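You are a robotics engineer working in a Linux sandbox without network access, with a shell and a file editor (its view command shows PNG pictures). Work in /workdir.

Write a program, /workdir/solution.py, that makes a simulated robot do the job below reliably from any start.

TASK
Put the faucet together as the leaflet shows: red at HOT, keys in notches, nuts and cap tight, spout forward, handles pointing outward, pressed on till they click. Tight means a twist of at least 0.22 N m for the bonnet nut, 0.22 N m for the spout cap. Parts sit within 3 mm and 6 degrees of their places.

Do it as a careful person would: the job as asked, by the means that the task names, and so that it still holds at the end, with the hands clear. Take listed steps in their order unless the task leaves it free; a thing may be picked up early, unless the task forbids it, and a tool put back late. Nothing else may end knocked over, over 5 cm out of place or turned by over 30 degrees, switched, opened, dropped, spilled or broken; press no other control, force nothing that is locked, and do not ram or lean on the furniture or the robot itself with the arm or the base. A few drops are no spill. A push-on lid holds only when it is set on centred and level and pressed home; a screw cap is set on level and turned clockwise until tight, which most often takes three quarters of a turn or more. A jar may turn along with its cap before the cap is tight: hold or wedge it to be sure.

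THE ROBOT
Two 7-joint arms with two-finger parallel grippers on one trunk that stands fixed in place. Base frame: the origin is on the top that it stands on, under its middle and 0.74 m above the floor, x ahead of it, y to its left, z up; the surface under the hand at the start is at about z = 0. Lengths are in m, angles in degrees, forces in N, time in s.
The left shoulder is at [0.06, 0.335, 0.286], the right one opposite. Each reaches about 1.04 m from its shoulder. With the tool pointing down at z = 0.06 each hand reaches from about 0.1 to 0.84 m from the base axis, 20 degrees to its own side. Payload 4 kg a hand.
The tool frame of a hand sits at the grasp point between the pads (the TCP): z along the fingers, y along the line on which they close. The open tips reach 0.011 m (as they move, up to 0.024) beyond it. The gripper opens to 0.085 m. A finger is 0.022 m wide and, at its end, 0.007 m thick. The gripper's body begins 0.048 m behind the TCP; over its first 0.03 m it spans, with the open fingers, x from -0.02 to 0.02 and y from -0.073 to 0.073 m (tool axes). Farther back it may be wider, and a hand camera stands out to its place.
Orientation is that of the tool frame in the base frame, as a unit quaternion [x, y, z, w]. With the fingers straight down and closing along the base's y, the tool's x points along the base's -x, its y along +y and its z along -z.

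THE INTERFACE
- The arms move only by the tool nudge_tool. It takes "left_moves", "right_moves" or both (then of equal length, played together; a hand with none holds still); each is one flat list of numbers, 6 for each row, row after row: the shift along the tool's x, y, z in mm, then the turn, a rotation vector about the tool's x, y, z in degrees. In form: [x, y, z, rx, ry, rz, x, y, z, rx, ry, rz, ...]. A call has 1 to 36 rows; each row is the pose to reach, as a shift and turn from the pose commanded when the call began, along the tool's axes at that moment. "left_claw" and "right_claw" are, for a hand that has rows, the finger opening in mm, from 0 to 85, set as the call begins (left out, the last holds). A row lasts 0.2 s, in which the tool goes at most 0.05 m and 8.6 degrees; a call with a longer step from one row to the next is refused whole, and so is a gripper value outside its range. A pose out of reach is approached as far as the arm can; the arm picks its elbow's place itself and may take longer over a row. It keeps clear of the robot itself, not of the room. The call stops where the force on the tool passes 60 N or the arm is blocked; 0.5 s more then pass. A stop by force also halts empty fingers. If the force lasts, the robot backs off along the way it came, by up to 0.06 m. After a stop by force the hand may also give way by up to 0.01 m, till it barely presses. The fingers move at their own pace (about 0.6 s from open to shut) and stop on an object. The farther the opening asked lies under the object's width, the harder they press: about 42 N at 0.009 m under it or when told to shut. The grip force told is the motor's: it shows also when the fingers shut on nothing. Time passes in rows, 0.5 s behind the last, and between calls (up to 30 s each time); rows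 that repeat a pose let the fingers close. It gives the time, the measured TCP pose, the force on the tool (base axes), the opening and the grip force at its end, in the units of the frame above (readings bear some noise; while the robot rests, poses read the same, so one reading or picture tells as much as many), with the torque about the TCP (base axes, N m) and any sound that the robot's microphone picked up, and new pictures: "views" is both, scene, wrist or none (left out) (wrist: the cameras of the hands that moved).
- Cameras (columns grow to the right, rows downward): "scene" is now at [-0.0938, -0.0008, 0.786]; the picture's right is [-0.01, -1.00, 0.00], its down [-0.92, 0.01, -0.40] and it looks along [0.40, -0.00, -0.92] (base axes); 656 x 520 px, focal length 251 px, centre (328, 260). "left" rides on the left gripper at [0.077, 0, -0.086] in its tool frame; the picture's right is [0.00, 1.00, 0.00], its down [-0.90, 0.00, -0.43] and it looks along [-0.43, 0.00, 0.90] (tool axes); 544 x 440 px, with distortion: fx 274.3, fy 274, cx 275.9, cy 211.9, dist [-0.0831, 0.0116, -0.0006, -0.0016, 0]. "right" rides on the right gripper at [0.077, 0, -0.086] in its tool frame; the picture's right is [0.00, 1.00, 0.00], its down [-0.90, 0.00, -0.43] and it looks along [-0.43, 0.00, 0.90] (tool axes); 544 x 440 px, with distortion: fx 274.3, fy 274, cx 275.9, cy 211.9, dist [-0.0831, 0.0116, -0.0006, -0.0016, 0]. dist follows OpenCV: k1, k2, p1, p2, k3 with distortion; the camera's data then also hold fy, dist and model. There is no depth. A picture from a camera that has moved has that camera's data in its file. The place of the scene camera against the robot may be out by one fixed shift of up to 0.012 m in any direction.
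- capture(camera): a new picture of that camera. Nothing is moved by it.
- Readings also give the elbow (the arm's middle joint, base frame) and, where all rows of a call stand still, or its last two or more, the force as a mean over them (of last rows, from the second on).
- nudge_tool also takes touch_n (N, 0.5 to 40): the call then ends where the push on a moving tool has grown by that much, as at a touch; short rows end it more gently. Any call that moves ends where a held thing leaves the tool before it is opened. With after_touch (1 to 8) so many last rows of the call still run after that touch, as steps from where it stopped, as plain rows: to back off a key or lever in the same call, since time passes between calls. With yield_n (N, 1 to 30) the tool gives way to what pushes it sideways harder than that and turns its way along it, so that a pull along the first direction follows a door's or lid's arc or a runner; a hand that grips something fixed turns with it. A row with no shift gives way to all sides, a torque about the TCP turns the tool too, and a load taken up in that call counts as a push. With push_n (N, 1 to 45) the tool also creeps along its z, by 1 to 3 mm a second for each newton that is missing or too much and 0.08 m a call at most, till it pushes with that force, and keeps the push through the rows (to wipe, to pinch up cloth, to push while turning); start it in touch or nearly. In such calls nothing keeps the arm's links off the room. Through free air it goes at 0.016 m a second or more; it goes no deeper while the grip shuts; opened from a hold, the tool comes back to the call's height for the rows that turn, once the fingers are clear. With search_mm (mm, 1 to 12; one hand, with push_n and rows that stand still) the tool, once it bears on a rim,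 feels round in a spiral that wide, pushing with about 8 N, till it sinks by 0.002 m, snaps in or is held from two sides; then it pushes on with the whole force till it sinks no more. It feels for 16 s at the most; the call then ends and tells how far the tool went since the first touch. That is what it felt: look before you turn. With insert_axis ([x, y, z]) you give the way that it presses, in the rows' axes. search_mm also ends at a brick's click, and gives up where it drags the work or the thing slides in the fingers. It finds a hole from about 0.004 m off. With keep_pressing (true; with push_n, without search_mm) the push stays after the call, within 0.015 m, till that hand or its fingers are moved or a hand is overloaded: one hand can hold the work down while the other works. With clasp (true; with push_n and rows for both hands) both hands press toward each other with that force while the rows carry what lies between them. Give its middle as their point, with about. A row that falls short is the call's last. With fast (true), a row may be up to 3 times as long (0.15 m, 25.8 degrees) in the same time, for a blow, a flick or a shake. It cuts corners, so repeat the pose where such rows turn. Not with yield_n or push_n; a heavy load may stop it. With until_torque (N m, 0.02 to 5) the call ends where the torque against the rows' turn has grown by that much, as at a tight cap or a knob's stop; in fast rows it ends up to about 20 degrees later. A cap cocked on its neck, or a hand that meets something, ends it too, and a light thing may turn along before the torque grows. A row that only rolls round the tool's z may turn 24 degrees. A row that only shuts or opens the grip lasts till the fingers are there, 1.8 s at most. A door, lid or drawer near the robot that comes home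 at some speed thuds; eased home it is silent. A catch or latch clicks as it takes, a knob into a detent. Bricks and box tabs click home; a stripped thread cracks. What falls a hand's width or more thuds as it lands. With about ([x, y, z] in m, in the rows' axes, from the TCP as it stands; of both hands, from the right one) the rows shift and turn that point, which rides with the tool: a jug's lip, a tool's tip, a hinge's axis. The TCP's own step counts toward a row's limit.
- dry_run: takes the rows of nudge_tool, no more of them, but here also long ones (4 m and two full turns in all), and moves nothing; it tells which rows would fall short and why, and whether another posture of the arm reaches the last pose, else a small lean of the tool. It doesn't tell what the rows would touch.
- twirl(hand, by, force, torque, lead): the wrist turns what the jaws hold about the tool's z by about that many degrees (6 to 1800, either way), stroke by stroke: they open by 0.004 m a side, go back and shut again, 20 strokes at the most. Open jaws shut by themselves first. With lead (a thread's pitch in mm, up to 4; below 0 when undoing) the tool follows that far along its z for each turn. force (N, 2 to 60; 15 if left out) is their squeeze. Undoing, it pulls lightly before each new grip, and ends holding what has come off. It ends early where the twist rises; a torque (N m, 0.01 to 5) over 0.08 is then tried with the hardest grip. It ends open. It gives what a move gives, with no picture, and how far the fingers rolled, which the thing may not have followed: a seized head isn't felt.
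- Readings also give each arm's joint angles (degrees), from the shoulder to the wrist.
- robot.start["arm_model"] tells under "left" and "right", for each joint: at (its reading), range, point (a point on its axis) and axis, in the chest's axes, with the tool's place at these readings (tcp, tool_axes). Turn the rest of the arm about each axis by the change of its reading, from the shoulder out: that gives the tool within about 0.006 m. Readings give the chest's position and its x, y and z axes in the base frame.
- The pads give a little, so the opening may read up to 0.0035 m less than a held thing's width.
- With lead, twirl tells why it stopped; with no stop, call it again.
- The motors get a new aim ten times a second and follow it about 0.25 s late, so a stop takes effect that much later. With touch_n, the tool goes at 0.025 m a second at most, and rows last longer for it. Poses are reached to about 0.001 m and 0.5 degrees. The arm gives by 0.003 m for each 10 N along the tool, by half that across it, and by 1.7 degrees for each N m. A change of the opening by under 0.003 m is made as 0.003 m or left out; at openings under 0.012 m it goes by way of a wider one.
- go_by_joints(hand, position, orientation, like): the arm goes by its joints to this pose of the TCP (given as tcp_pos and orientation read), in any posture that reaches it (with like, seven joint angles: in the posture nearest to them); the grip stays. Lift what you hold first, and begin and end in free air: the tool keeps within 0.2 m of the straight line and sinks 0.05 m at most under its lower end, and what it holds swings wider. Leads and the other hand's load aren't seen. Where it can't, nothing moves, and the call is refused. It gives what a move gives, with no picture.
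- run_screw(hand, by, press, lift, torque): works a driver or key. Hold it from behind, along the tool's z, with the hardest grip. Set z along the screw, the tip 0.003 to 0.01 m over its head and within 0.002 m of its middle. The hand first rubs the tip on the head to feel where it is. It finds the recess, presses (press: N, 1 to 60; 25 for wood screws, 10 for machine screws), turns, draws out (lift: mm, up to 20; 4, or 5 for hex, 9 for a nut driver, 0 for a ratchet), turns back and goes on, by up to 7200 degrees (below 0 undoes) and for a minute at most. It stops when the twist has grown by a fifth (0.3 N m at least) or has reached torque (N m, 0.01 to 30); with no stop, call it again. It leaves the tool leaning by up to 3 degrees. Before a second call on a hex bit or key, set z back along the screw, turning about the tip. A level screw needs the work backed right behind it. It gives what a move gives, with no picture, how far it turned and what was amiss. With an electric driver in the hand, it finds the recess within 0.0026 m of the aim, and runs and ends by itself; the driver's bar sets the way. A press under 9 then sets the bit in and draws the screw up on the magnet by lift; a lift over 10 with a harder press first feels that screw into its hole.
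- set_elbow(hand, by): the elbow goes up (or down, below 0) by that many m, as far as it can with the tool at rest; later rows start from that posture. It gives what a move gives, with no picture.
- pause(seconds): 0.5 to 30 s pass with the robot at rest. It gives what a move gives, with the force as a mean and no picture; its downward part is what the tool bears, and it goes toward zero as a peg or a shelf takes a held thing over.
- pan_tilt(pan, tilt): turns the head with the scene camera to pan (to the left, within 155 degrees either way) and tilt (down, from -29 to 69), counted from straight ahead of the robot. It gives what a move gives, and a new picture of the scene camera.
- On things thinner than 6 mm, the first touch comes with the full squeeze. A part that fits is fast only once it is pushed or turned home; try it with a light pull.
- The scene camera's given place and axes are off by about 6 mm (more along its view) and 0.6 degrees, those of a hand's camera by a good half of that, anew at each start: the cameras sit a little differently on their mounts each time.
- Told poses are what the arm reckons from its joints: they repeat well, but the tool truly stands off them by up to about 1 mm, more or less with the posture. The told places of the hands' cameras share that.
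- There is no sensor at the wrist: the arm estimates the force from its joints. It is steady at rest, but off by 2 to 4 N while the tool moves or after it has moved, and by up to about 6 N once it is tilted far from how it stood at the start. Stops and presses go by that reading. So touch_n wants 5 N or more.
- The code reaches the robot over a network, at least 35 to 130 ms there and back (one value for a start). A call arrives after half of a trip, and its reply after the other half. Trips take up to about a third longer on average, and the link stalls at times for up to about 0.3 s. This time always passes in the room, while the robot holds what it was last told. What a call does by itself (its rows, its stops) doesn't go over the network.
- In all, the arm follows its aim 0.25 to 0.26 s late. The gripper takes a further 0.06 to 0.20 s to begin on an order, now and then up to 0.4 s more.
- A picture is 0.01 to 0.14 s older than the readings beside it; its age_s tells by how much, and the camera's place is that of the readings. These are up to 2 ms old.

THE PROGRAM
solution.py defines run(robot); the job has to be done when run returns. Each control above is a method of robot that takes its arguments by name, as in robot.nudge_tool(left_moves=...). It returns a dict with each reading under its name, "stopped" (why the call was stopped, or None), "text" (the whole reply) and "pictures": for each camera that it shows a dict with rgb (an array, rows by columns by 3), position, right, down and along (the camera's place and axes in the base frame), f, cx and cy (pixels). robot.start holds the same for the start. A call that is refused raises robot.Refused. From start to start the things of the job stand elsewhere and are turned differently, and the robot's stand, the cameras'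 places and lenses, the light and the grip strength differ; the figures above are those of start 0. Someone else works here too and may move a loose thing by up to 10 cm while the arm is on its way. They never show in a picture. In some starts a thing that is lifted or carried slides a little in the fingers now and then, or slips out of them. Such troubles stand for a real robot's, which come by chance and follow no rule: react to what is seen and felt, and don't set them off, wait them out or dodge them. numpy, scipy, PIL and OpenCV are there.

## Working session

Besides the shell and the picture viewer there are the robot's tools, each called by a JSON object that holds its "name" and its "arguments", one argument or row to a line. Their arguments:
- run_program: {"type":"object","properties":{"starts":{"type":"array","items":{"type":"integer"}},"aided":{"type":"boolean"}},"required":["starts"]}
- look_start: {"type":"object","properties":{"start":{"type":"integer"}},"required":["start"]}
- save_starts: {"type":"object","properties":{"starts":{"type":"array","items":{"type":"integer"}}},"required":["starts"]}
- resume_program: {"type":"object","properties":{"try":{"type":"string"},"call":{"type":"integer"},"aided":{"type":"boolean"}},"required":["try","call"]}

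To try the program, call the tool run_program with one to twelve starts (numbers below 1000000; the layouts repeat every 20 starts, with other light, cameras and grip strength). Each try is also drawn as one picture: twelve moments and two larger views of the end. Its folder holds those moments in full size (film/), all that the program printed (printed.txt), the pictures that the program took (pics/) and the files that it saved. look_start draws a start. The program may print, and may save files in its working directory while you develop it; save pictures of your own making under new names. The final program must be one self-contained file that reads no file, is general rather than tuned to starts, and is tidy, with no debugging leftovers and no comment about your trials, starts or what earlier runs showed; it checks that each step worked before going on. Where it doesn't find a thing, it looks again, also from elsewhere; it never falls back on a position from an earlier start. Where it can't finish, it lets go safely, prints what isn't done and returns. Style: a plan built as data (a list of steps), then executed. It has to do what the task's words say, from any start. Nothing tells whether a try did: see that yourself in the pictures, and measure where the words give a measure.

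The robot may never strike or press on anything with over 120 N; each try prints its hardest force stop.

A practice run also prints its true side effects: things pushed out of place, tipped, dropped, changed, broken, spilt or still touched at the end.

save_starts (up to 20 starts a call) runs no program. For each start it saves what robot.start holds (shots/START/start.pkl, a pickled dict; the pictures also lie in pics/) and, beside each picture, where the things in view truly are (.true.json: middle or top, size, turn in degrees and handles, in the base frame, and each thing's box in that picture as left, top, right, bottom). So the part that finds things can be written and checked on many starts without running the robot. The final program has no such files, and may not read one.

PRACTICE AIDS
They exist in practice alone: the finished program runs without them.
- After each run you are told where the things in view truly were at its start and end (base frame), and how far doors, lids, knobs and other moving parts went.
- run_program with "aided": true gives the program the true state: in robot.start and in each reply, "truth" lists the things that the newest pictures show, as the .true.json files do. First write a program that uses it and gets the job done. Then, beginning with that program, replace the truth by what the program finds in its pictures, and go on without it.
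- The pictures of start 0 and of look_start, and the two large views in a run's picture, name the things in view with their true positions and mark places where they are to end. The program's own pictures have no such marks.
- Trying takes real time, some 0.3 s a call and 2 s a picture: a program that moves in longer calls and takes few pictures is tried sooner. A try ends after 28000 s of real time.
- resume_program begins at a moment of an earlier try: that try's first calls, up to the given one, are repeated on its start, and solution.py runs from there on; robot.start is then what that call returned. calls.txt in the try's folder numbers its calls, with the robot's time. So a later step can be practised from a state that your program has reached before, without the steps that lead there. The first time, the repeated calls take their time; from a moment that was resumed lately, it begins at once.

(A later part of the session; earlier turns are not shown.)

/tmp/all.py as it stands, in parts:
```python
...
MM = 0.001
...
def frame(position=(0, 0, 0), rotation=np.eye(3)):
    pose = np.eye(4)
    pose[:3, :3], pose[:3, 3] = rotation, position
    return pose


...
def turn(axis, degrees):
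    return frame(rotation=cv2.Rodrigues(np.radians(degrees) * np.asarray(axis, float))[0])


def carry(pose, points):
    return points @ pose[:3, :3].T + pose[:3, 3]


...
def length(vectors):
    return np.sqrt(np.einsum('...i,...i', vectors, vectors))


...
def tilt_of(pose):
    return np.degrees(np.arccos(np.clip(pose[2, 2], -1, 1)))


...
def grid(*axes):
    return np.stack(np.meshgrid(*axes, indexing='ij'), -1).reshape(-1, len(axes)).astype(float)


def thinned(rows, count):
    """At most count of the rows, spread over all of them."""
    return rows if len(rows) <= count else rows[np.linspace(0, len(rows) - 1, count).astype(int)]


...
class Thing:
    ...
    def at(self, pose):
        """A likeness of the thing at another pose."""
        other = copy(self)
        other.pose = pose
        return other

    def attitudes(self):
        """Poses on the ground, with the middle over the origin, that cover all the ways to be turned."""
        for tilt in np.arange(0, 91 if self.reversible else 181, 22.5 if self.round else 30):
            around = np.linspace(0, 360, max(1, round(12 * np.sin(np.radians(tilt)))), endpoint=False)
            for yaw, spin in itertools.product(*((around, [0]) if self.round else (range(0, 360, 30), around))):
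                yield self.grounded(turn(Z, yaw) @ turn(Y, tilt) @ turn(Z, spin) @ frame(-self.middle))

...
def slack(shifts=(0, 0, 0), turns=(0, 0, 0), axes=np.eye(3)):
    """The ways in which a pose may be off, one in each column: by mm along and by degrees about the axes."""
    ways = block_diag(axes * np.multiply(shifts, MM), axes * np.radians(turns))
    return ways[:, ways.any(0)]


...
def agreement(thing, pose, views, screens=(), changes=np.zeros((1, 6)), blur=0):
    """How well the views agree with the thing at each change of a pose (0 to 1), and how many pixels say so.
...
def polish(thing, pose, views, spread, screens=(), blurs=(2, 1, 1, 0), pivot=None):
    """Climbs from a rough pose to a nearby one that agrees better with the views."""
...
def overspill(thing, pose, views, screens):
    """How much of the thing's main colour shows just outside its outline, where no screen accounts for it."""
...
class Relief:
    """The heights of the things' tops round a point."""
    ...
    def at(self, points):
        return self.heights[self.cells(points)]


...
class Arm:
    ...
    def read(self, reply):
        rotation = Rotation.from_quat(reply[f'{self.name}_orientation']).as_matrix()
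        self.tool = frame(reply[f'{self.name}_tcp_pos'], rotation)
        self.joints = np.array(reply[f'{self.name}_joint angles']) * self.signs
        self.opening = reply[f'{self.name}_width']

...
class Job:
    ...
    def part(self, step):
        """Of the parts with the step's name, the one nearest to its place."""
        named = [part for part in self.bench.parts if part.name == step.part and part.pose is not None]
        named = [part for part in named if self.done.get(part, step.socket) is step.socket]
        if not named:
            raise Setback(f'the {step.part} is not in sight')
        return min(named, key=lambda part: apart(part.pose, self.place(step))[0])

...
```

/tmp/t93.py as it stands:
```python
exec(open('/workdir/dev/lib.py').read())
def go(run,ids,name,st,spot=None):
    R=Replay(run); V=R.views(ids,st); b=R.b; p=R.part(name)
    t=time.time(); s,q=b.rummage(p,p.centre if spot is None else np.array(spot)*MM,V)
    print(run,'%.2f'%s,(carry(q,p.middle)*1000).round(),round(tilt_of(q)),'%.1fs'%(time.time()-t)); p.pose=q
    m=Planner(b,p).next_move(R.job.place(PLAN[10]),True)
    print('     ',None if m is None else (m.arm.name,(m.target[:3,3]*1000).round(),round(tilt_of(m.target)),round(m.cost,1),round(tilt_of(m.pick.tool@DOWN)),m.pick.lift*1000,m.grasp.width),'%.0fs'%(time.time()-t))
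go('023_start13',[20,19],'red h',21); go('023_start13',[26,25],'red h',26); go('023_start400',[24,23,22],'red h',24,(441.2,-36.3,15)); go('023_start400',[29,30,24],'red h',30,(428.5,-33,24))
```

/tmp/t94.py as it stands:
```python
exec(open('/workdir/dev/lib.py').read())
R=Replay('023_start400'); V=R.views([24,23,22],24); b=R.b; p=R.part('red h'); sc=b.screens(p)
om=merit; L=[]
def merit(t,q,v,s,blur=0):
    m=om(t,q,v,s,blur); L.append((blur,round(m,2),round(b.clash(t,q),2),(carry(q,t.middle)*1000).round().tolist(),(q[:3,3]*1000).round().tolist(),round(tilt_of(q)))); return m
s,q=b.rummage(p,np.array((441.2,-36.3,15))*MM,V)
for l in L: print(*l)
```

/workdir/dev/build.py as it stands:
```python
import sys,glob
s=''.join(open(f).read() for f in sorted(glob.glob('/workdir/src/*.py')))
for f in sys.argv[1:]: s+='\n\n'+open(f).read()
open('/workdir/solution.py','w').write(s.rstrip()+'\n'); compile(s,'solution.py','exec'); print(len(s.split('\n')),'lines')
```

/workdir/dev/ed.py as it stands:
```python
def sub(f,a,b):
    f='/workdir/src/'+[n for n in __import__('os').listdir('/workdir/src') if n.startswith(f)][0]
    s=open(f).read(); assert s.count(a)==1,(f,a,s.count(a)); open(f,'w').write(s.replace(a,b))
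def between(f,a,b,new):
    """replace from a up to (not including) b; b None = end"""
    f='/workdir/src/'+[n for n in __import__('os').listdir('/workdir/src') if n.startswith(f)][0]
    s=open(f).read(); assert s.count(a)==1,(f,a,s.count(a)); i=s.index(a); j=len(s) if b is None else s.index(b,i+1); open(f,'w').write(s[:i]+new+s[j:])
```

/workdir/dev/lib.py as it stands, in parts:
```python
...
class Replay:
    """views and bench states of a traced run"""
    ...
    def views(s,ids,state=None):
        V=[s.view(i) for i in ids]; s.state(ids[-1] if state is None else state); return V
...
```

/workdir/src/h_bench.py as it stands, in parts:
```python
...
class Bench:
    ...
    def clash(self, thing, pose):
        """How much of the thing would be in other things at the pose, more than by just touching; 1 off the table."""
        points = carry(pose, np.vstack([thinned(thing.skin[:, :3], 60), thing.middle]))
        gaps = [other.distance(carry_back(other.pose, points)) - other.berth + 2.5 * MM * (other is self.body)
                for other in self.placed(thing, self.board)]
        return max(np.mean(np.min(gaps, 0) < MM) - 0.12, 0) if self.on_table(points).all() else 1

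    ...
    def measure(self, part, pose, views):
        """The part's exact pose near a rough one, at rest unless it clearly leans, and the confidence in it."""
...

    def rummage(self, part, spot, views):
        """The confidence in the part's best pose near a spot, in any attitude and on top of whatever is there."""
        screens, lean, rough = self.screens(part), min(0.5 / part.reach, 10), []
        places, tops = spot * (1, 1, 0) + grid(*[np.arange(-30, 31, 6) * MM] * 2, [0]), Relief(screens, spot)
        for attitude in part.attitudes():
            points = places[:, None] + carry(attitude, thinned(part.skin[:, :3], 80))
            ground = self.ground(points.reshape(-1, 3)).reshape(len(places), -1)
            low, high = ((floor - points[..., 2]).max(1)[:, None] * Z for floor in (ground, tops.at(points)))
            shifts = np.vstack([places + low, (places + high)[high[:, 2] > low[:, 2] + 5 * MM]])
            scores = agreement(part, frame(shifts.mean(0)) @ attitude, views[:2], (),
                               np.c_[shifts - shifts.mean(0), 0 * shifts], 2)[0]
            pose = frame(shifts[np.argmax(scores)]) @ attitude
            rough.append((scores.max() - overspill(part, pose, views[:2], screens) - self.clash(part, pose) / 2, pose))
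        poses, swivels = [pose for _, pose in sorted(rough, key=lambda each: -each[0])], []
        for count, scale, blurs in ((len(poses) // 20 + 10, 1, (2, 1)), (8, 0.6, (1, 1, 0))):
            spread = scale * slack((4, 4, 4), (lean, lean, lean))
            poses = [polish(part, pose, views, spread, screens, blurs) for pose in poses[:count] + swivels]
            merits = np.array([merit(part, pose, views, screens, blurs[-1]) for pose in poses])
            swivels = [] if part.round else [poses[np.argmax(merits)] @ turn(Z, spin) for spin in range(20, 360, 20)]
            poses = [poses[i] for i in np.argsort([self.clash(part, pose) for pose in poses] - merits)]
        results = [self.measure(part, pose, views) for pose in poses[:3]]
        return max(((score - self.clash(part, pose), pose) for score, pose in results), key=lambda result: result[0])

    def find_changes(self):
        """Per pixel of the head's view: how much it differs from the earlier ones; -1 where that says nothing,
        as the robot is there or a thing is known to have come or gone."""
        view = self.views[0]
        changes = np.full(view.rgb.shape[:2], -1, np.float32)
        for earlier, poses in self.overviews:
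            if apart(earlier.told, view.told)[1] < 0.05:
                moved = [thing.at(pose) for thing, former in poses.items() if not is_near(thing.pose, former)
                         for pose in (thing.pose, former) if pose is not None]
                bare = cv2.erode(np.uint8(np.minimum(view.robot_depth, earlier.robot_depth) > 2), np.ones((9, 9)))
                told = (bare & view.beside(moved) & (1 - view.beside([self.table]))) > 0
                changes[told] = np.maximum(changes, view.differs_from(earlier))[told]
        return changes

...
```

```bash
cd /workdir; python3 - <<'E'
exec(open('/workdir/dev/ed.py').read())
s=open('src/h_bench.py').read()
i=s.index('    def rummage('); j=s.index('    def find_changes(')
s=s[:i]+'''    def rummage(self, part, spot, views):
        """The confidence in the part's best pose near a spot, in any attitude and on top of whatever is there."""
        def refined(poses, scale, blurs):
            poses = [polish(part, pose, views, scale * slack((4,) * 3, (lean,) * 3), screens, blurs) for pose in poses]
            merits = np.array([merit(part, pose, views, screens, blurs[-1]) for pose in poses])
            order = np.argsort([self.clash(part, pose) for pose in poses] - merits)
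            return np.array(poses)[order], poses[np.argmax(merits)]

        screens, lean, rough = self.screens(part), min(0.5 / part.reach, 10), []
        places, tops = spot * (1, 1, 0) + grid(*[np.arange(-30, 31, 6) * MM] * 2, [0]), Relief(screens, spot)
        for attitude in part.attitudes():
            points = places[:, None] + carry(attitude, thinned(part.skin[:, :3], 80))
            ground = self.ground(points.reshape(-1, 3)).reshape(len(places), -1)
            low, high = ((floor - points[..., 2]).max(1)[:, None] * Z for floor in (ground, tops.at(points)))
            shifts = np.vstack([places + low, (places + high)[high[:, 2] > low[:, 2] + 5 * MM]])
            scores = agreement(part, frame(shifts.mean(0)) @ attitude, views[:2], (),
                               np.c_[shifts - shifts.mean(0), 0 * shifts], 2)[0]
            pose = frame(shifts[np.argmax(scores)]) @ attitude
            rough.append((scores.max() - overspill(part, pose, views[:2], screens), pose))
        poses = [pose for _, pose in sorted(rough, key=lambda each: -each[0])]
        poses, clearest = refined(poses[:len(poses) // 20 + 10], 1, (2, 1))
        poses = list(refined(poses[:8], 0.6, (1, 1, 0))[0][:3])
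        if not part.round:
            poses += list(refined([clearest @ turn(Z, spin) for spin in range(0, 360, 20)], 1, (1, 1, 0))[0][:2])
        results = [self.measure(part, pose, views) for pose in poses]
        return max(((score - self.clash(part, pose), pose) for score, pose in results), key=lambda result: result[0])

'''+s[j:]
open('src/h_bench.py','w').write(s)
E
python3 /tmp/t93.py;  python3 /tmp/t94.py | tail -32
```

```text
023_start13 0.57 [545. 276.  27.] 0 15.6s
      ('left', array([477.,  17.,   0.]), 0, np.float64(5.0), 0, array([ 0.,  0., 45.]), 0.024) 16s
023_start13 0.56 [545. 276.  26.] 0 15.3s
      ('left', array([477.,  17.,   0.]), 0, np.float64(5.0), 0, array([ 0.,  0., 45.]), 0.024) 16s
023_start400 0.59 [427. -30.  24.] 160 18.0s
      ('right', array([ 530., -262.,   18.]), 102, np.float64(9.9), 33, array([ 0.,  0., 60.]), 0.0127) 20s
023_start400 0.60 [427. -30.  25.] 159 17.0s
      ('right', array([ 530., -262.,   18.]), 102, np.float64(9.2), 32, array([ 0.,  0., 60.]), 0.0127) 19s
0 0.55 0.55 [463.0, -24.0, 25.0] [448.0, -48.0, 38.0] 152
0 0.55 0.34 [471.0, -28.0, 28.0] [449.0, -49.0, 37.0] 154
0 0.54 0.24 [476.0, -34.0, 36.0] [448.0, -49.0, 40.0] 150
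0 0.47 0.21 [479.0, -41.0, 39.0] [448.0, -49.0, 39.0] 146
0 0.53 0.24 [480.0, -52.0, 38.0] [449.0, -48.0, 37.0] 144
0 0.56 0.24 [477.0, -60.0, 36.0] [448.0, -48.0, 38.0] 152
0 0.57 0.24 [471.0, -69.0, 29.0] [448.0, -49.0, 37.0] 160
0 0.58 0.45 [461.0, -76.0, 28.0] [449.0, -48.0, 37.0] 150
0 0.59 0.62 [455.0, -76.0, 24.0] [449.0, -48.0, 38.0] 159
0 0.57 0.65 [455.0, -76.0, 24.0] [448.0, -48.0, 39.0] 153
0 0.34 0.22 [438.0, -71.0, 19.0] [449.0, -48.0, 38.0] 151
0 0.46 0.21 [434.0, -59.0, 11.0] [448.0, -48.0, 38.0] 150
0 0.46 0.19 [434.0, -53.0, 8.0] [448.0, -48.0, 36.0] 149
0 0.49 0.18 [434.0, -40.0, 11.0] [448.0, -49.0, 38.0] 153
0 0.59 0.06 [429.0, -32.0, 20.0] [449.0, -49.0, 37.0] 171
0 0.49 0.13 [429.0, -33.0, 18.0] [448.0, -49.0, 37.0] 174
0 0.53 0.67 [454.0, -23.0, 20.0] [448.0, -48.0, 38.0] 162
0 0.44 0.09 [433.0, -25.0, 23.0] [463.0, -34.0, 29.0] 101
0 0.49 0.18 [435.0, -28.0, 21.0] [465.0, -38.0, 23.0] 102
0 0.44 0 [435.0, -28.0, 28.0] [463.0, -36.0, 40.0] 95
0 0.24 0.52 [475.0, -27.0, 40.0] [477.0, -50.0, 18.0] 102
0 0.18 0.4 [475.0, -25.0, 31.0] [487.0, -51.0, 17.0] 112
0 0.39 0.04 [466.0, -70.0, 59.0] [484.0, -83.0, 37.0] 92
0 0.44 0.77 [468.0, -79.0, 13.0] [486.0, -104.0, 19.0] 101
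0 0.0 0.63 [469.0, -82.0, 10.0] [488.0, -108.0, 12.0] 100
0 0.4 0.08 [469.0, -59.0, 54.0] [483.0, -84.0, 41.0] 91
0 0.52 0.08 [430.0, -32.0, 17.0] [449.0, -49.0, 36.0] 177
0 0.66 0.08 [428.0, -30.0, 24.0] [450.0, -48.0, 39.0] 164
0 0.68 0.06 [427.0, -30.0, 24.0] [450.0, -48.0, 37.0] 160
0 0.52 0.08 [430.0, -32.0, 17.0] [449.0, -49.0, 36.0] 177
0 0.67 0.08 [428.0, -30.0, 24.0] [450.0, -48.0, 38.0] 163
0 0.68 0.06 [427.0, -30.0, 24.0] [450.0, -48.0, 37.0] 160
```

```bash
cd /workdir; cat > /tmp/t95.py <<'E'
exec(open('/workdir/dev/lib.py').read())
import re,random
C=[]
for f in sorted(glob.glob('runs/0[12]*_start*/trace.txt')):
    run=f.split('/')[1]
    if run[:3] not in('019','020','021','022','023'): continue
    for l in open(f):
        m=re.search(r'rummage (.*?) ((?:v\d+ )+)\[(.*?)\] ([\d.-]+) err\[(.*?)\] tilt (\d+)/(\d+)',l)
        if m: C.append((run,m[1],[int(v[1:]) for v in m[2].split()],np.array(m[3].split(),float)*MM,float(m[4]),length(np.array(m[5].split(),float)),int(m[6]),int(m[7])))
random.seed(1); random.shuffle(C)
good=[c for c in C if c[5]<6 and c[7]>8][:26]; bad=[c for c in C if c[5]>15 and c[4]>.33][:22]
print(len(C),len(good),len(bad))
for c in (good+bad)[int(sys.argv[1])::2]:
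    run,name,ids,spot,old,err,t0,t1=c
    try: R=Replay(run); V=R.views(ids,max(ids))
    except Exception as e: print(run,'skip'); continue
    b=R.b; n={'red handle':'hot handle','blue handle':'cold handle','diverter':'diverter valve'}.get(name,name)
    ps=[p for p in b.parts if p.name==name]; p=min(ps,key=lambda p:0.05 if p.pose is None else length(p.centre-spot))
    s,q=b.rummage(p,spot,V); T=[t for i in ids for t in R.S[i]['truth'].get(n,[])]
    e=min([length(carry(q,p.middle)-t['centre']) for t in T],default=9)*1000
    print(run,name,ids,f'old {old:.2f} err {err:.0f} tilt {t0}/{t1} | new {s:.2f} clash {b.clash(p,q):.2f} err {e:.0f} tilt {tilt_of(q):.0f}',flush=True)
E
(python3 /tmp/t95.py 0 > /tmp/a0.txt 2>&1 &  python3 /tmp/t95.py 1 > /tmp/a1.txt 2>&1; wait); cat /tmp/a0.txt /tmp/a1.txt
```

```text
230 26 22
023_start17 red cartridge [158, 157] old 0.65 err 1 tilt 90/90 | new 0.65 clash 0.00 err 1 tilt 90
023_start1 blue handle [142, 141, 134] old 0.48 err 0 tilt 101/102 | new 0.48 clash 0.00 err 0 tilt 101
023_start1 spout [100, 99, 98] old 0.55 err 1 tilt 104/104 | new 0.56 clash 0.00 err 1 tilt 104
023_start1 bonnet nut [54, 53] old 0.80 err 1 tilt 180/180 | new 0.80 clash 0.00 err 1 tilt 180
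023_start7 spout cap [66, 65] old 0.62 err 1 tilt 90/90 | new 0.62 clash 0.00 err 1 tilt 90
023_start13 red cartridge [175, 174] old 0.69 err 1 tilt 90/90 | new 0.69 clash 0.00 err 1 tilt 90
023_start400 blue handle [10, 9] old 0.45 err 2 tilt 101/101 | new 0.45 clash 0.00 err 2 tilt 101
023_start406 spout [107, 101, 100] old 0.52 err 2 tilt 90/90 | new 0.52 clash 0.00 err 2 tilt 90
023_start1 blue handle [134, 133, 131] old 0.51 err 0 tilt 101/102 | new 0.51 clash 0.00 err 0 tilt 101
023_start17 diverter [178, 177] old 0.51 err 1 tilt 90/90 | new 0.52 clash 0.00 err 1 tilt 90
023_start400 blue handle [13, 14, 10] old 0.45 err 3 tilt 101/101 | new 0.45 clash 0.00 err 3 tilt 101
023_start406 red handle [17, 18, 15] old 0.46 err 5 tilt 96/102 | new 0.46 clash 0.00 err 5 tilt 96
023_start404 blue handle [35, 36, 34] old 0.59 err 2 tilt 102/101 | new 0.59 clash 0.00 err 2 tilt 102
023_start11 diverter [102, 103, 100] old 0.35 err 62 tilt 126/0 | new 0.12 clash 0.22 err 62 tilt 126
023_start400 red handle [54, 51, 50] old 0.44 err 327 tilt 86/160 | new 0.44 clash 0.00 err 327 tilt 86
023_start1 blue handle [140, 139, 131] old 0.42 err 369 tilt 85/102 | new 0.41 clash 0.00 err 369 tilt 84
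023_start406 red handle [15, 18, 16] old 0.41 err 185 tilt 81/102 | new 0.40 clash 0.00 err 184 tilt 81
023_start11 diverter [98, 101] old 0.39 err 89 tilt 121/0 | new 0.39 clash 0.00 err 89 tilt 121
023_start406 red handle [22, 15, 25] old 0.35 err 212 tilt 11/102 | new 0.38 clash 0.00 err 213 tilt 8
023_start400 red handle [46, 47, 48] old 0.54 err 33 tilt 168/160 | new 0.52 clash 0.08 err 3 tilt 165
023_start400 red handle [29, 30, 24] old 0.56 err 33 tilt 164/160 | new 0.60 clash 0.06 err 1 tilt 159
023_start3 blue handle [36, 31] old 0.43 err 251 tilt 61/102 | new 0.43 clash 0.00 err 251 tilt 61
023_start400 red handle [29, 23, 37] old 0.45 err 133 tilt 101/160 | new 0.45 clash 0.00 err 132 tilt 101
023_start11 diverter [100, 101, 102] old 0.37 err 250 tilt 46/0 | new 0.28 clash 0.09 err 250 tilt 46
230 26 22
023_start11 spout cap [83, 82] old 0.65 err 1 tilt 117/121 | new 0.65 clash 0.00 err 1 tilt 117
023_start17 spout [100, 98, 99] old 0.63 err 2 tilt 9/9 | new 0.63 clash 0.00 err 2 tilt 9
023_start1 bonnet nut [58, 57] old 0.57 err 1 tilt 90/90 | new 0.57 clash 0.00 err 1 tilt 90
023_start17 spout cap [84, 83] old 0.62 err 0 tilt 90/90 | new 0.62 clash 0.00 err 0 tilt 90
023_start404 diverter [144, 143] old 0.69 err 3 tilt 90/90 | new 0.69 clash 0.00 err 3 tilt 90
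023_start7 blue handle [129, 130, 126] old 0.52 err 1 tilt 101/102 | new 0.52 clash 0.00 err 1 tilt 101
023_start13 diverter [197, 196] old 0.61 err 1 tilt 90/90 | new 0.61 clash 0.00 err 1 tilt 90
023_start17 spout cap [80, 79] old 0.74 err 1 tilt 180/180 | new 0.74 clash 0.00 err 1 tilt 180
023_start406 red handle [17, 18, 16] old 0.48 err 4 tilt 96/102 | new 0.48 clash 0.00 err 4 tilt 96
023_start17 red cartridge [162, 161] old 0.63 err 2 tilt 90/90 | new 0.63 clash 0.00 err 2 tilt 90
023_start13 diverter [191, 190] old 0.54 err 1 tilt 90/90 | new 0.55 clash 0.00 err 1 tilt 90
023_start13 diverter [201, 200] old 0.62 err 1 tilt 90/90 | new 0.62 clash 0.00 err 2 tilt 90
023_start404 red cartridge [128, 127] old 0.63 err 2 tilt 90/90 | new 0.64 clash 0.00 err 2 tilt 90
023_start400 red handle [47, 45, 49] old 0.40 err 150 tilt 92/160 | new 0.41 clash 0.00 err 151 tilt 90
023_start11 red handle [24, 23] old 0.42 err 39 tilt 102/102 | new 0.59 clash 0.00 err 0 tilt 101
023_start406 red handle [15, 16] old 0.45 err 283 tilt 134/102 | new 0.45 clash 0.00 err 299 tilt 104
023_start11 diverter [98, 101] old 0.41 err 54 tilt 24/0 | new 0.21 clash 0.22 err 55 tilt 147
023_start400 red handle [51, 50, 44] old 0.41 err 352 tilt 57/160 | new 0.41 clash 0.00 err 352 tilt 57
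023_start400 blue handle [9, 10] old 0.42 err 179 tilt 175/101 | new 0.42 clash 0.00 err 179 tilt 175
023_start13 red handle [50, 49] old 0.46 err 51 tilt 0/3 | new 0.58 clash 0.06 err 2 tilt 0
023_start400 red handle [28, 27, 30] old 0.35 err 325 tilt 144/160 | new 0.36 clash 0.06 err 335 tilt 143
023_start3 diverter [124, 123, 125] old 0.37 err 202 tilt 35/0 | new 0.33 clash 0.04 err 202 tilt 35
023_start400 red handle [42, 41, 40, 39] old 0.47 err 174 tilt 101/160 | new 0.32 clash 0.00 err 149 tilt 177
023_start13 red handle [26, 25] old 0.46 err 52 tilt 0/3 | new 0.56 clash 0.08 err 2 tilt 0
```

```bash
cd /workdir; awk 'length>120{print FILENAME": "FNR}' src/*.py; python3 dev/build.py dev/trace.py; python3 -m pyflakes solution.py 2>&1 | head; df -h /workdir | tail -1
```

```text
2297 lines
python3.13: No module named pyflakes
/dev/vda        252G  4.7G   77G   6% /
```

{"name": "run_program", "arguments": {
  "starts": [400,404,501,505,507,511,513,514,519]
}}

```text
start 400: the program ran to its end; ended at 1167 s after 384 calls; force stops 0; side effects: none; picture: runs/024_start400/film.png
truly, at the start (base frame, m): red cartridge middle [0.168, -0.235, 0.031], turned -60.0 degrees; blue cartridge middle [0.193, 0.121, 0.04], turned -6.0 degrees; bearing ring middle [0.17, -0.031, 0.013], turned 165.0 degrees; spout middle [0.261, 0.301, 0.032], turned 79.0 degrees; bonnet nut middle [0.377, 0.074, 0.021], turned -170.0 degrees; hot handle middle [0.366, 0.14, 0.026], turned 0.0 degrees; bonnet nut middle [0.323, 0.065, 0.021], turned 90.0 degrees; cold handle middle [0.1, 0.167, 0.013], turned -92.0 degrees; spout cap middle [0.262, 0.047, 0.026], turned -21.0 degrees; leaflet middle [0.544, 0.08, 0.133], turned -90.0 degrees; faucet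 body middle [0.35, -0.26, 0.071], turned -90.0 degrees; faucet parts board middle [0.285, 0.1, 0.031], turned -90.0 degrees
truly, at the end (base frame, m): bearing ring middle [0.351, -0.26, 0.076], turned -178.0 degrees; spout middle [0.262, -0.26, 0.13], turned -91.0 degrees; bonnet nut middle [0.35, -0.361, 0.1], turned 94.0 degrees; hot handle middle [0.351, -0.132, 0.13], turned -90.0 degrees; bonnet nut middle [0.35, -0.158, 0.1], turned 71.0 degrees; cold handle middle [0.35, -0.389, 0.13], turned 91.0 degrees; spout cap middle [0.35, -0.26, 0.147], turned -57.0 degrees
The faucet is put together.

start 404: the program ran to its end; ended at 1067 s after 346 calls; force stops 0; side effects: none; picture: runs/024_start404/film.png
truly, at the start (base frame, m): red cartridge middle [0.355, 0.063, 0.04], turned 82.0 degrees; blue cartridge middle [0.275, 0.337, 0.031], turned -54.0 degrees; diverter valve middle [0.384, 0.344, 0.02], turned -117.0 degrees; bearing ring middle [0.181, -0.004, 0.012], turned 83.0 degrees; spout middle [0.306, 0.265, 0.059], turned -90.0 degrees; bonnet nut middle [0.399, 0.115, 0.021], turned 90.0 degrees; hot handle middle [0.366, 0.19, 0.026], turned 0.0 degrees; bonnet nut middle [0.307, 0.129, 0.021], turned -138.0 degrees; cold handle middle [0.015, 0.14, 0.017], turned 64.0 degrees; spout cap middle [0.213, 0.084, 0.026], turned 19.0 degrees; leaflet middle [0.544, 0.13, 0.133], turned -90.0 degrees; faucet parts board middle [0.285, 0.15, 0.031], turned -90.0 degrees; faucet body middle [0.35, -0.21, 0.071], turned -90.0 degrees
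truly, at the end (base frame, m): bearing ring middle [0.35, -0.21, 0.076], turned 101.0 degrees; spout middle [0.262, -0.209, 0.13], turned -91.0 degrees; bonnet nut middle [0.35, -0.108, 0.1], turned 89.0 degrees; hot handle middle [0.35, -0.081, 0.13], turned -90.0 degrees; bonnet nut middle [0.35, -0.311, 0.1], turned 166.0 degrees; cold handle middle [0.351, -0.339, 0.13], turned 90.0 degrees; spout cap middle [0.35, -0.21, 0.147], turned 32.0 degrees
The faucet is put together.

start 501: the program ran to its end; ended at 2014 s after 509 calls; force stops 0; side effects: none; picture: runs/024_start501/film.png
truly, at the start (base frame, m): red cartridge middle [0.095, 0.091, 0.031], turned 138.0 degrees; blue cartridge middle [0.365, 0.044, 0.04], turned -34.0 degrees; diverter valve middle [0.29, -0.069, 0.02], turned 49.0 degrees; bearing ring middle [0.139, -0.067, 0.004], turned -114.0 degrees; spout middle [0.314, 0.365, 0.016], turned 180.0 degrees; bonnet nut middle [0.421, 0.05, 0.021], turned -148.0 degrees; hot handle middle [0.416, 0.19, 0.026], turned 0.0 degrees; bonnet nut middle [0.373, 0.115, 0.021], turned 90.0 degrees; cold handle middle [0.248, 0.227, 0.026], turned -176.0 degrees; spout cap middle [0.297, 0.115, 0.026], turned 90.0 degrees; faucet parts board middle [0.335, 0.15, 0.031], turned -90.0 degrees; leaflet middle [0.599, 0.157, 0.133], turned -91.0 degrees; faucet body middle [0.4, -0.21, 0.071], turned -90.0 degrees
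truly, at the end (base frame, m): red cartridge middle [0.401, -0.11, 0.103], turned -90.0 degrees; blue cartridge middle [0.4, -0.31, 0.103], turned 91.0 degrees; diverter valve middle [0.4, -0.21, 0.134], turned -4.0 degrees; bearing ring middle [0.4, -0.21, 0.076], turned -121.0 degrees; spout middle [0.329, -0.28, 0.06], turned 104.0 degrees; bonnet nut middle [0.4, -0.109, 0.1], turned -173.0 degrees; hot handle middle [0.416, 0.19, 0.026], turned 0.0 degrees; bonnet nut middle [0.401, -0.312, 0.1], turned 7.0 degrees; cold handle middle [0.248, 0.227, 0.026], turned -176.0 degrees; spout cap middle [0.297, 0.115, 0.026], turned 90.0 degrees
spout over the post: the spout is not where it was
spout over the post: the spout is not in sight
spout over the post: the spout is not where it was
spout over the post: no hand can get at the spout
spout over the post: no hand can get at the spout
spout over the post: no hand can get at the spout
spout over the post: no hand can get at the spout
spout over the post: no hand can get at the spout
spout over the post: no hand can get at the spout
spout over the post: no hand can get at the spout
Not done: spout over the post; spout cap tight; spout forward; red handle clicked on at HOT, outward; blue handle clicked on at COLD, outward

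start 505: the program ran to its end; ended at 993 s after 353 calls; force stops 0; side effects: none; picture: runs/024_start505/film.png
truly, at the start (base frame, m): red cartridge middle [0.058, -0.113, 0.031], turned 139.0 degrees; blue cartridge middle [0.25, 0.07, 0.04], turned 101.0 degrees; diverter valve middle [0.438, 0.013, 0.029], turned -44.0 degrees; bearing ring middle [0.198, -0.13, 0.004], turned -132.0 degrees; spout middle [0.356, 0.265, 0.059], turned -90.0 degrees; bonnet nut middle [0.443, 0.083, 0.021], turned -178.0 degrees; hot handle middle [0.416, 0.19, 0.026], turned 0.0 degrees; bonnet nut middle [0.384, 0.05, 0.021], turned 172.0 degrees; cold handle middle [0.218, 0.18, 0.026], turned -166.0 degrees; spout cap middle [0.297, 0.115, 0.026], turned 90.0 degrees; faucet parts board middle [0.335, 0.15, 0.031], turned -90.0 degrees; leaflet middle [0.594, 0.13, 0.133], turned -90.0 degrees; faucet body middle [0.4, -0.21, 0.071], turned -90.0 degrees
truly, at the end (base frame, m): spout middle [0.312, -0.209, 0.13], turned -91.0 degrees; bonnet nut middle [0.4, -0.312, 0.1], turned 53.0 degrees; hot handle middle [0.4, -0.082, 0.13], turned -90.0 degrees; bonnet nut middle [0.4, -0.109, 0.1], turned 146.0 degrees; cold handle middle [0.4, -0.338, 0.13], turned 90.0 degrees; spout cap middle [0.4, -0.21, 0.147], turned 86.0 degrees
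bearing ring over the post: the fingers missed the bearing ring
The faucet is put together.

start 507: the program ran to its end; ended at 1082 s after 355 calls; force stops 0; side effects: none; picture: runs/024_start507/film.png
truly, at the start (base frame, m): red cartridge middle [0.082, 0.155, 0.031], turned 150.0 degrees; blue cartridge middle [0.274, 0.025, 0.031], turned -159.0 degrees; diverter valve middle [0.295, -0.023, 0.02], turned -154.0 degrees; bearing ring middle [0.158, 0.057, 0.004], turned -92.0 degrees; spout middle [0.331, 0.447, 0.037], turned -130.0 degrees; bonnet nut middle [0.434, 0.239, 0.021], turned 33.0 degrees; hot handle middle [0.408, 0.306, 0.026], turned 9.0 degrees; bonnet nut middle [0.372, 0.188, 0.021], turned -9.0 degrees; cold handle middle [0.274, 0.292, 0.026], turned 0.0 degrees; spout cap middle [0.216, 0.213, 0.026], turned 65.0 degrees; faucet body middle [0.4, -0.11, 0.071], turned -90.0 degrees; faucet parts board middle [0.329, 0.252, 0.031], turned -90.0 degrees; leaflet middle [0.594, 0.23, 0.133], turned -90.0 degrees
truly, at the end (base frame, m): bearing ring middle [0.401, -0.11, 0.076], turned -105.0 degrees; spout middle [0.312, -0.109, 0.13], turned -91.0 degrees; bonnet nut middle [0.4, -0.212, 0.1], turned -49.0 degrees; hot handle middle [0.4, 0.018, 0.13], turned -90.0 degrees; bonnet nut middle [0.4, -0.009, 0.1], turned -76.0 degrees; cold handle middle [0.4, -0.239, 0.13], turned 90.0 degrees; spout cap middle [0.4, -0.11, 0.147], turned 63.0 degrees
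blue handle clicked on at COLD, outward: the blue handle did not come along
The faucet is put together.

start 511: the program ran to its end; ended at 1103 s after 376 calls; force stops 0; side effects: none; picture: runs/024_start511/film.png
truly, at the start (base frame, m): red cartridge middle [0.309, 0.242, 0.04], turned 155.0 degrees; blue cartridge middle [0.411, 0.416, 0.031], turned 12.0 degrees; diverter valve middle [0.475, 0.028, 0.02], turned -146.0 degrees; bearing ring middle [0.213, 0.084, 0.013], turned -101.0 degrees; spout middle [0.356, 0.315, 0.059], turned -90.0 degrees; bonnet nut middle [0.389, 0.084, 0.021], turned -95.0 degrees; hot handle middle [0.387, 0.247, 0.026], turned 0.0 degrees; bonnet nut middle [0.373, 0.165, 0.021], turned 90.0 degrees; cold handle middle [0.237, 0.259, 0.026], turned -180.0 degrees; spout cap middle [0.242, 0.166, 0.026], turned 57.0 degrees; faucet body middle [0.4, -0.16, 0.071], turned -90.0 degrees; leaflet middle [0.594, 0.18, 0.133], turned -90.0 degrees; faucet parts board middle [0.335, 0.2, 0.031], turned -90.0 degrees
truly, at the end (base frame, m): spout middle [0.312, -0.159, 0.13], turned -91.0 degrees; bonnet nut middle [0.4, -0.059, 0.1], turned -102.0 degrees; hot handle middle [0.4, -0.032, 0.13], turned -90.0 degrees; bonnet nut middle [0.4, -0.262, 0.1], turned 23.0 degrees; cold handle middle [0.401, -0.288, 0.13], turned 90.0 degrees; spout cap middle [0.4, -0.16, 0.147], turned 61.0 degrees
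red handle clicked on at HOT, outward: the right arm was stopped: stopped (right hand): the held thing left the tool; the commanded pose is now the measured one
The faucet is put together.

start 513: the program ran to its end; ended at 1139 s after 417 calls; force stops 0; side effects: none; picture: runs/024_start513/film.png
truly, at the start (base frame, m): red cartridge middle [0.64, 0.582, 0.031], turned 103.0 degrees; blue cartridge middle [0.322, 0.252, 0.031], turned 12.0 degrees; diverter valve middle [0.267, 0.545, 0.02], turned 118.0 degrees; bearing ring middle [0.461, 0.57, 0.009], turned -164.0 degrees; spout middle [0.652, 0.501, 0.059], turned -135.0 degrees; bonnet nut middle [0.544, 0.292, 0.021], turned 160.0 degrees; hot handle middle [0.641, 0.406, 0.026], turned -45.0 degrees; bonnet nut middle [0.557, 0.383, 0.021], turned 45.0 degrees; cold handle middle [0.545, 0.502, 0.026], turned -45.0 degrees; spout cap middle [0.504, 0.437, 0.026], turned 45.0 degrees; faucet body middle [0.347, 0.134, 0.071], turned -135.0 degrees; faucet parts board middle [0.555, 0.435, 0.031], turned -135.0 degrees; leaflet middle [0.737, 0.249, 0.133], turned -135.0 degrees
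truly, at the end (base frame, m): bearing ring middle [0.346, 0.134, 0.076], turned 119.0 degrees; spout middle [0.284, 0.197, 0.13], turned -136.0 degrees; bonnet nut middle [0.418, 0.206, 0.1], turned 151.0 degrees; hot handle middle [0.437, 0.226, 0.13], turned -135.0 degrees; bonnet nut middle [0.275, 0.062, 0.1], turned -64.0 degrees; cold handle middle [0.256, 0.043, 0.13], turned 45.0 degrees; spout cap middle [0.346, 0.134, 0.147], turned 59.0 degrees
blue cartridge into COLD, key in the notch: the blue cartridge does not go on
bearing ring over the post: the left arm was stopped: stopped (left hand): the held thing left the tool; the commanded pose is now the measured one
The faucet is put together.

start 514: the program ran to its end; ended at 1082 s after 381 calls; force stops 0; side effects: none; picture: runs/024_start514/film.png
truly, at the start (base frame, m): red cartridge middle [0.213, -0.001, 0.04], turned -93.0 degrees; blue cartridge middle [0.28, 0.315, 0.031], turned -160.0 degrees; diverter valve middle [0.125, -0.112, 0.02], turned 58.0 degrees; bearing ring middle [0.131, 0.125, 0.011], turned -81.0 degrees; spout middle [0.307, 0.246, 0.059], turned -92.0 degrees; bonnet nut middle [0.395, 0.093, 0.021], turned 88.0 degrees; hot handle middle [0.364, 0.169, 0.026], turned -2.0 degrees; bonnet nut middle [0.319, 0.095, 0.021], turned 88.0 degrees; cold handle middle [0.105, 0.2, 0.013], turned -27.0 degrees; spout cap middle [0.24, 0.115, 0.026], turned 65.0 degrees; leaflet middle [0.544, 0.13, 0.133], turned -90.0 degrees; faucet body middle [0.35, -0.21, 0.071], turned -90.0 degrees; faucet parts board middle [0.282, 0.132, 0.031], turned -92.0 degrees
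truly, at the end (base frame, m): red cartridge middle [0.349, -0.111, 0.103], turned -89.0 degrees; blue cartridge middle [0.35, -0.31, 0.103], turned 91.0 degrees; diverter valve middle [0.35, -0.21, 0.134], turned 72.0 degrees; spout middle [0.262, -0.208, 0.13], turned -92.0 degrees; bonnet nut middle [0.35, -0.311, 0.1], turned -5.0 degrees; hot handle middle [0.349, -0.082, 0.13], turned -90.0 degrees; bonnet nut middle [0.35, -0.108, 0.1], turned 1.0 degrees; cold handle middle [0.35, -0.339, 0.13], turned 91.0 degrees; spout cap middle [0.35, -0.21, 0.147], turned 63.0 degrees
bonnet nut tight at HOT: the bonnet nut did not come along
The faucet is put together.

start 519: the program ran to its end; ended at 1166 s after 402 calls; force stops 0; side effects: none; picture: runs/024_start519/film.png
truly, at the start (base frame, m): red cartridge middle [0.624, 0.336, 0.031], turned 160.0 degrees; blue cartridge middle [0.285, 0.362, 0.031], turned -114.0 degrees; diverter valve middle [0.495, 0.29, 0.029], turned 11.0 degrees; bearing ring middle [0.221, 0.232, 0.004], turned -31.0 degrees; spout middle [0.581, 0.289, 0.059], turned -135.0 degrees; bonnet nut middle [0.54, 0.117, 0.021], turned 45.0 degrees; hot handle middle [0.57, 0.194, 0.026], turned -45.0 degrees; bonnet nut middle [0.508, 0.166, 0.021], turned 140.0 degrees; cold handle middle [0.411, 0.361, 0.026], turned 13.0 degrees; spout cap middle [0.454, 0.228, 0.026], turned 98.0 degrees; faucet body middle [0.276, -0.078, 0.071], turned -135.0 degrees; leaflet middle [0.652, 0.019, 0.133], turned -135.0 degrees; faucet parts board middle [0.484, 0.223, 0.031], turned -135.0 degrees
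truly, at the end (base frame, m): bearing ring middle [0.276, -0.078, 0.076], turned -32.0 degrees; spout middle [0.214, -0.015, 0.13], turned -136.0 degrees; bonnet nut middle [0.348, -0.006, 0.1], turned -3.0 degrees; hot handle middle [0.367, 0.014, 0.13], turned -135.0 degrees; bonnet nut middle [0.204, -0.15, 0.1], turned 115.0 degrees; cold handle middle [0.185, -0.168, 0.13], turned 44.0 degrees; spout cap middle [0.276, -0.078, 0.147], turned 50.0 degrees
spout over the post: the spout did not come along
spout over the post: the spout did not come along
The faucet is put together.
```

```bash
cd /workdir; grep -n "SPOUT OVER" -A60 runs/024_start501/trace.txt | cut -c1-210
```

```text
75: 674.2 #203 SPOUT OVER THE POST [wall 1344 cpu 212 rss 411]
76- 684.2 #208   inspect spout v53 v54 0.50 at [403.3 316.7  21.3] tilt 90  
77- 684.2 #208   move left to [ 143.8 -172.4   20.6] tilt 90 cost 9.1 lean 11>11 open 43
78- 700.4 #211   confirm v55 0.69 
79- 705.5 #214   closed 19.1/19.0
80- 714.2 #218   grip v56 0.13 z 50.3 moved [-0.4  0.4 -0.6  0.  -0.5 -0.2] 
81- 718.1 #220     nudge_tool stopped in row 8 (left hand): touchch   [1.4, -0.1, -0.4]
82- 731.3 #227     rummage spout v58 v57 [ 229.9 -120.2   15.4] 0.54 
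83- 731.3 #227   inspect spout v58 v57 0.54 at [ 143.9 -172.9   20.6] tilt 90  
84- 731.3 #227   move left to [145.4 -71.1   5. ] tilt 14 cost 12.3 lean 28>61 open 33
85- 763.2 #230   confirm v59 0.76 
86- 768.4 #233   closed 18.7/19.0
87- 781.8 #237   grip v60 0.21 z 53.7 moved [ 0.8 -0.1  1.1 -0.   0.6 -0.4] 
88- 802.9 #248   inspect spout v61 v62 0.62 at [144.7 -69.5   5.1] tilt 14  
89- 802.9 #248   move left final cost 3.2 lean 14>0 open 43
90- 810.2 #251   confirm v63 0.75 
91- 815.3 #254   closed 18.7/19.0
92- 826.9 #258   grip v64 0.39 z 180.4 moved [-0.6  1.4 -5.  -0.1 -3.7 -0.1] 
93- 826.9 #258   socket [ 0.5 -0.1  0.1] 0.69 
94- 831.3 #261   grip v65 0.41 z 133.8 moved [-0.3 -0.2  0.1 -0.  -0.5  0.1] 
95- 834.1 #263   grip v66 0.39 z 114.3 moved [-3.8  0.4 -3.3 -0.2 -3.8 -0.2] 
96- 836.3 #264     nudge_tool stopped in row 5 (left hand): touchch   [-1.2, -0.4, -1.1]
97- 836.3 #265   grip v67 0.36 z 111.4 moved [-5.5 -0.1 -2.1  0.1 -3.3 -0.1] 
98- 836.3 #265   lowered 31.4
99- 839.1 #267   grip v68 0.35 z 175.4 moved [-0.2 -0.2 -0.6 -0.1 -0.   0. ] 
100- 839.1 #267   socket [ 0.5 -0.1  0.1] 0.66 
101- 843.3 #270   grip v69 0.34 z 135.1 moved [ 0.7  0.3 -0.6  0.1 -0.2 -0.1] 
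102- 846.2 #272   grip v70 0.35 z 105.8 moved [-2.  -0.5  0.3  0.  -0.5  0.3] 
103- 848.8 #273     nudge_tool stopped in row 7 (left hand): touchch   [0.8, 0.5, -1.9]
104- 848.8 #274   grip v71 0.35 z 93.8 moved [-2.8 -0.  -0.6  0.1 -1.5  0. ] 
105- 848.8 #274   lowered 13.8
106- 852.3 #276   grip v72 0.36 z 177.8 moved [ 2.2  0.2 -2.  -0.1 -0.6 -0.1] 
107- 852.3 #276   socket [ 0.2 -0.2 -0. ] 0.65 
108- 856.4 #279   grip v73 0.28 z 128.5 moved [ 1.9 -0.7  6.8  0.1  2.   0.3] 
109- 859.0 #281   grip v74 0.29 z 108.0 moved [-2.  -0.  -2.2  0.1 -2.5  0.2] 
110- 861.3 #282     nudge_tool stopped in row 6 (left hand): touchch   [3.1, -2.5, 0.9]
111- 861.3 #283   grip v75 0.37 z 114.7 moved [ -1.6   0.1 -12.9  -0.1  -5.5  -0.2] 
112- 861.3 #283   lowered 34.8
113- 864.1 #285   grip v76 0.28 z 158.1 moved [-2.8 -0.2 16.2  0.1  5.5  0.1] 
114- 864.1 #285   socket [ 0.3 -0.1 -0. ] 0.66 
115- 868.1 #288   grip v77 0.28 z 134.1 moved [ 0.7 -0.3 -1.5  0.1 -0.5  0.1] 
116- 871.1 #290   grip v78 0.12 z 103.6 moved [16.8 -0.2  7.7 -0.3 15.3 -0.3] 
117- 873.7 #291     nudge_tool stopped in row 7 (left hand): touchch   [-0.5, -0.3, 1.3]
118- 873.7 #292   grip v79 0.32 z 116.5 moved [-14.2   1.  -18.3  -0.1 -16.3  -0.2] 
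119- 873.7 #292   lowered 36.6
120- 876.7 #294   grip v80 0.30 z 174.9 moved [ 0.2 -0.1  0.   0.   0.3 -0. ] 
121- 876.7 #294   socket [ 0.2 -0.2 -0. ] 0.68 
122- 881.0 #297   grip v81 0.23 z 123.3 moved [ 3.  -0.4 10.9 -0.1  5.1  0. ] 
123- 883.7 #299   grip v82 0.22 z 111.2 moved [ 3.2 -0.1 -4.5 -0.1 -2.5  0.2] 
124- 885.8 #300     nudge_tool stopped in row 4 (left hand): touchch   [-1.2, 0.7, 0.5]
125- 885.8 #301   grip v83 0.24 z 108.2 moved [-6.   0.3  1.1  0.2 -2.4  0. ] 
126- 885.8 #301   lowered 28.3
127- 888.8 #303   grip v84 0.29 z 174.8 moved [-1.6 -0.4 -0.6 -0.  -1.6  0.1] 
128- 888.8 #303   socket [ 0.5 -0.1  0. ] 0.63 
129- 892.8 #306   grip v85 0.30 z 130.8 moved [-1.9  0.2  1.6  0.1  0.5  0. ] 
130- 895.8 #308   grip v86 0.21 z 114.7 moved [ 9.4  0.  -5.1 -0.2  1.4 -0.3] 
131- 898.3 #309     nudge_tool stopped in row 7 (left hand): touchch   [-2.3, -4.0, 0.1]
132- 898.3 #310   grip v87 0.20 z 98.4 moved [-4.   0.1  6.1  0.1  3.5 -0.2] 
133- 898.3 #310   lowered 18.4
134- 901.6 #312   grip v88 0.11 z 170.7 moved [11.9 -0.5  8.9  0.1 11.9  0.2] 
135- 901.6 #312   socket [ 0.3 -0.3  0. ] 0.64 
```

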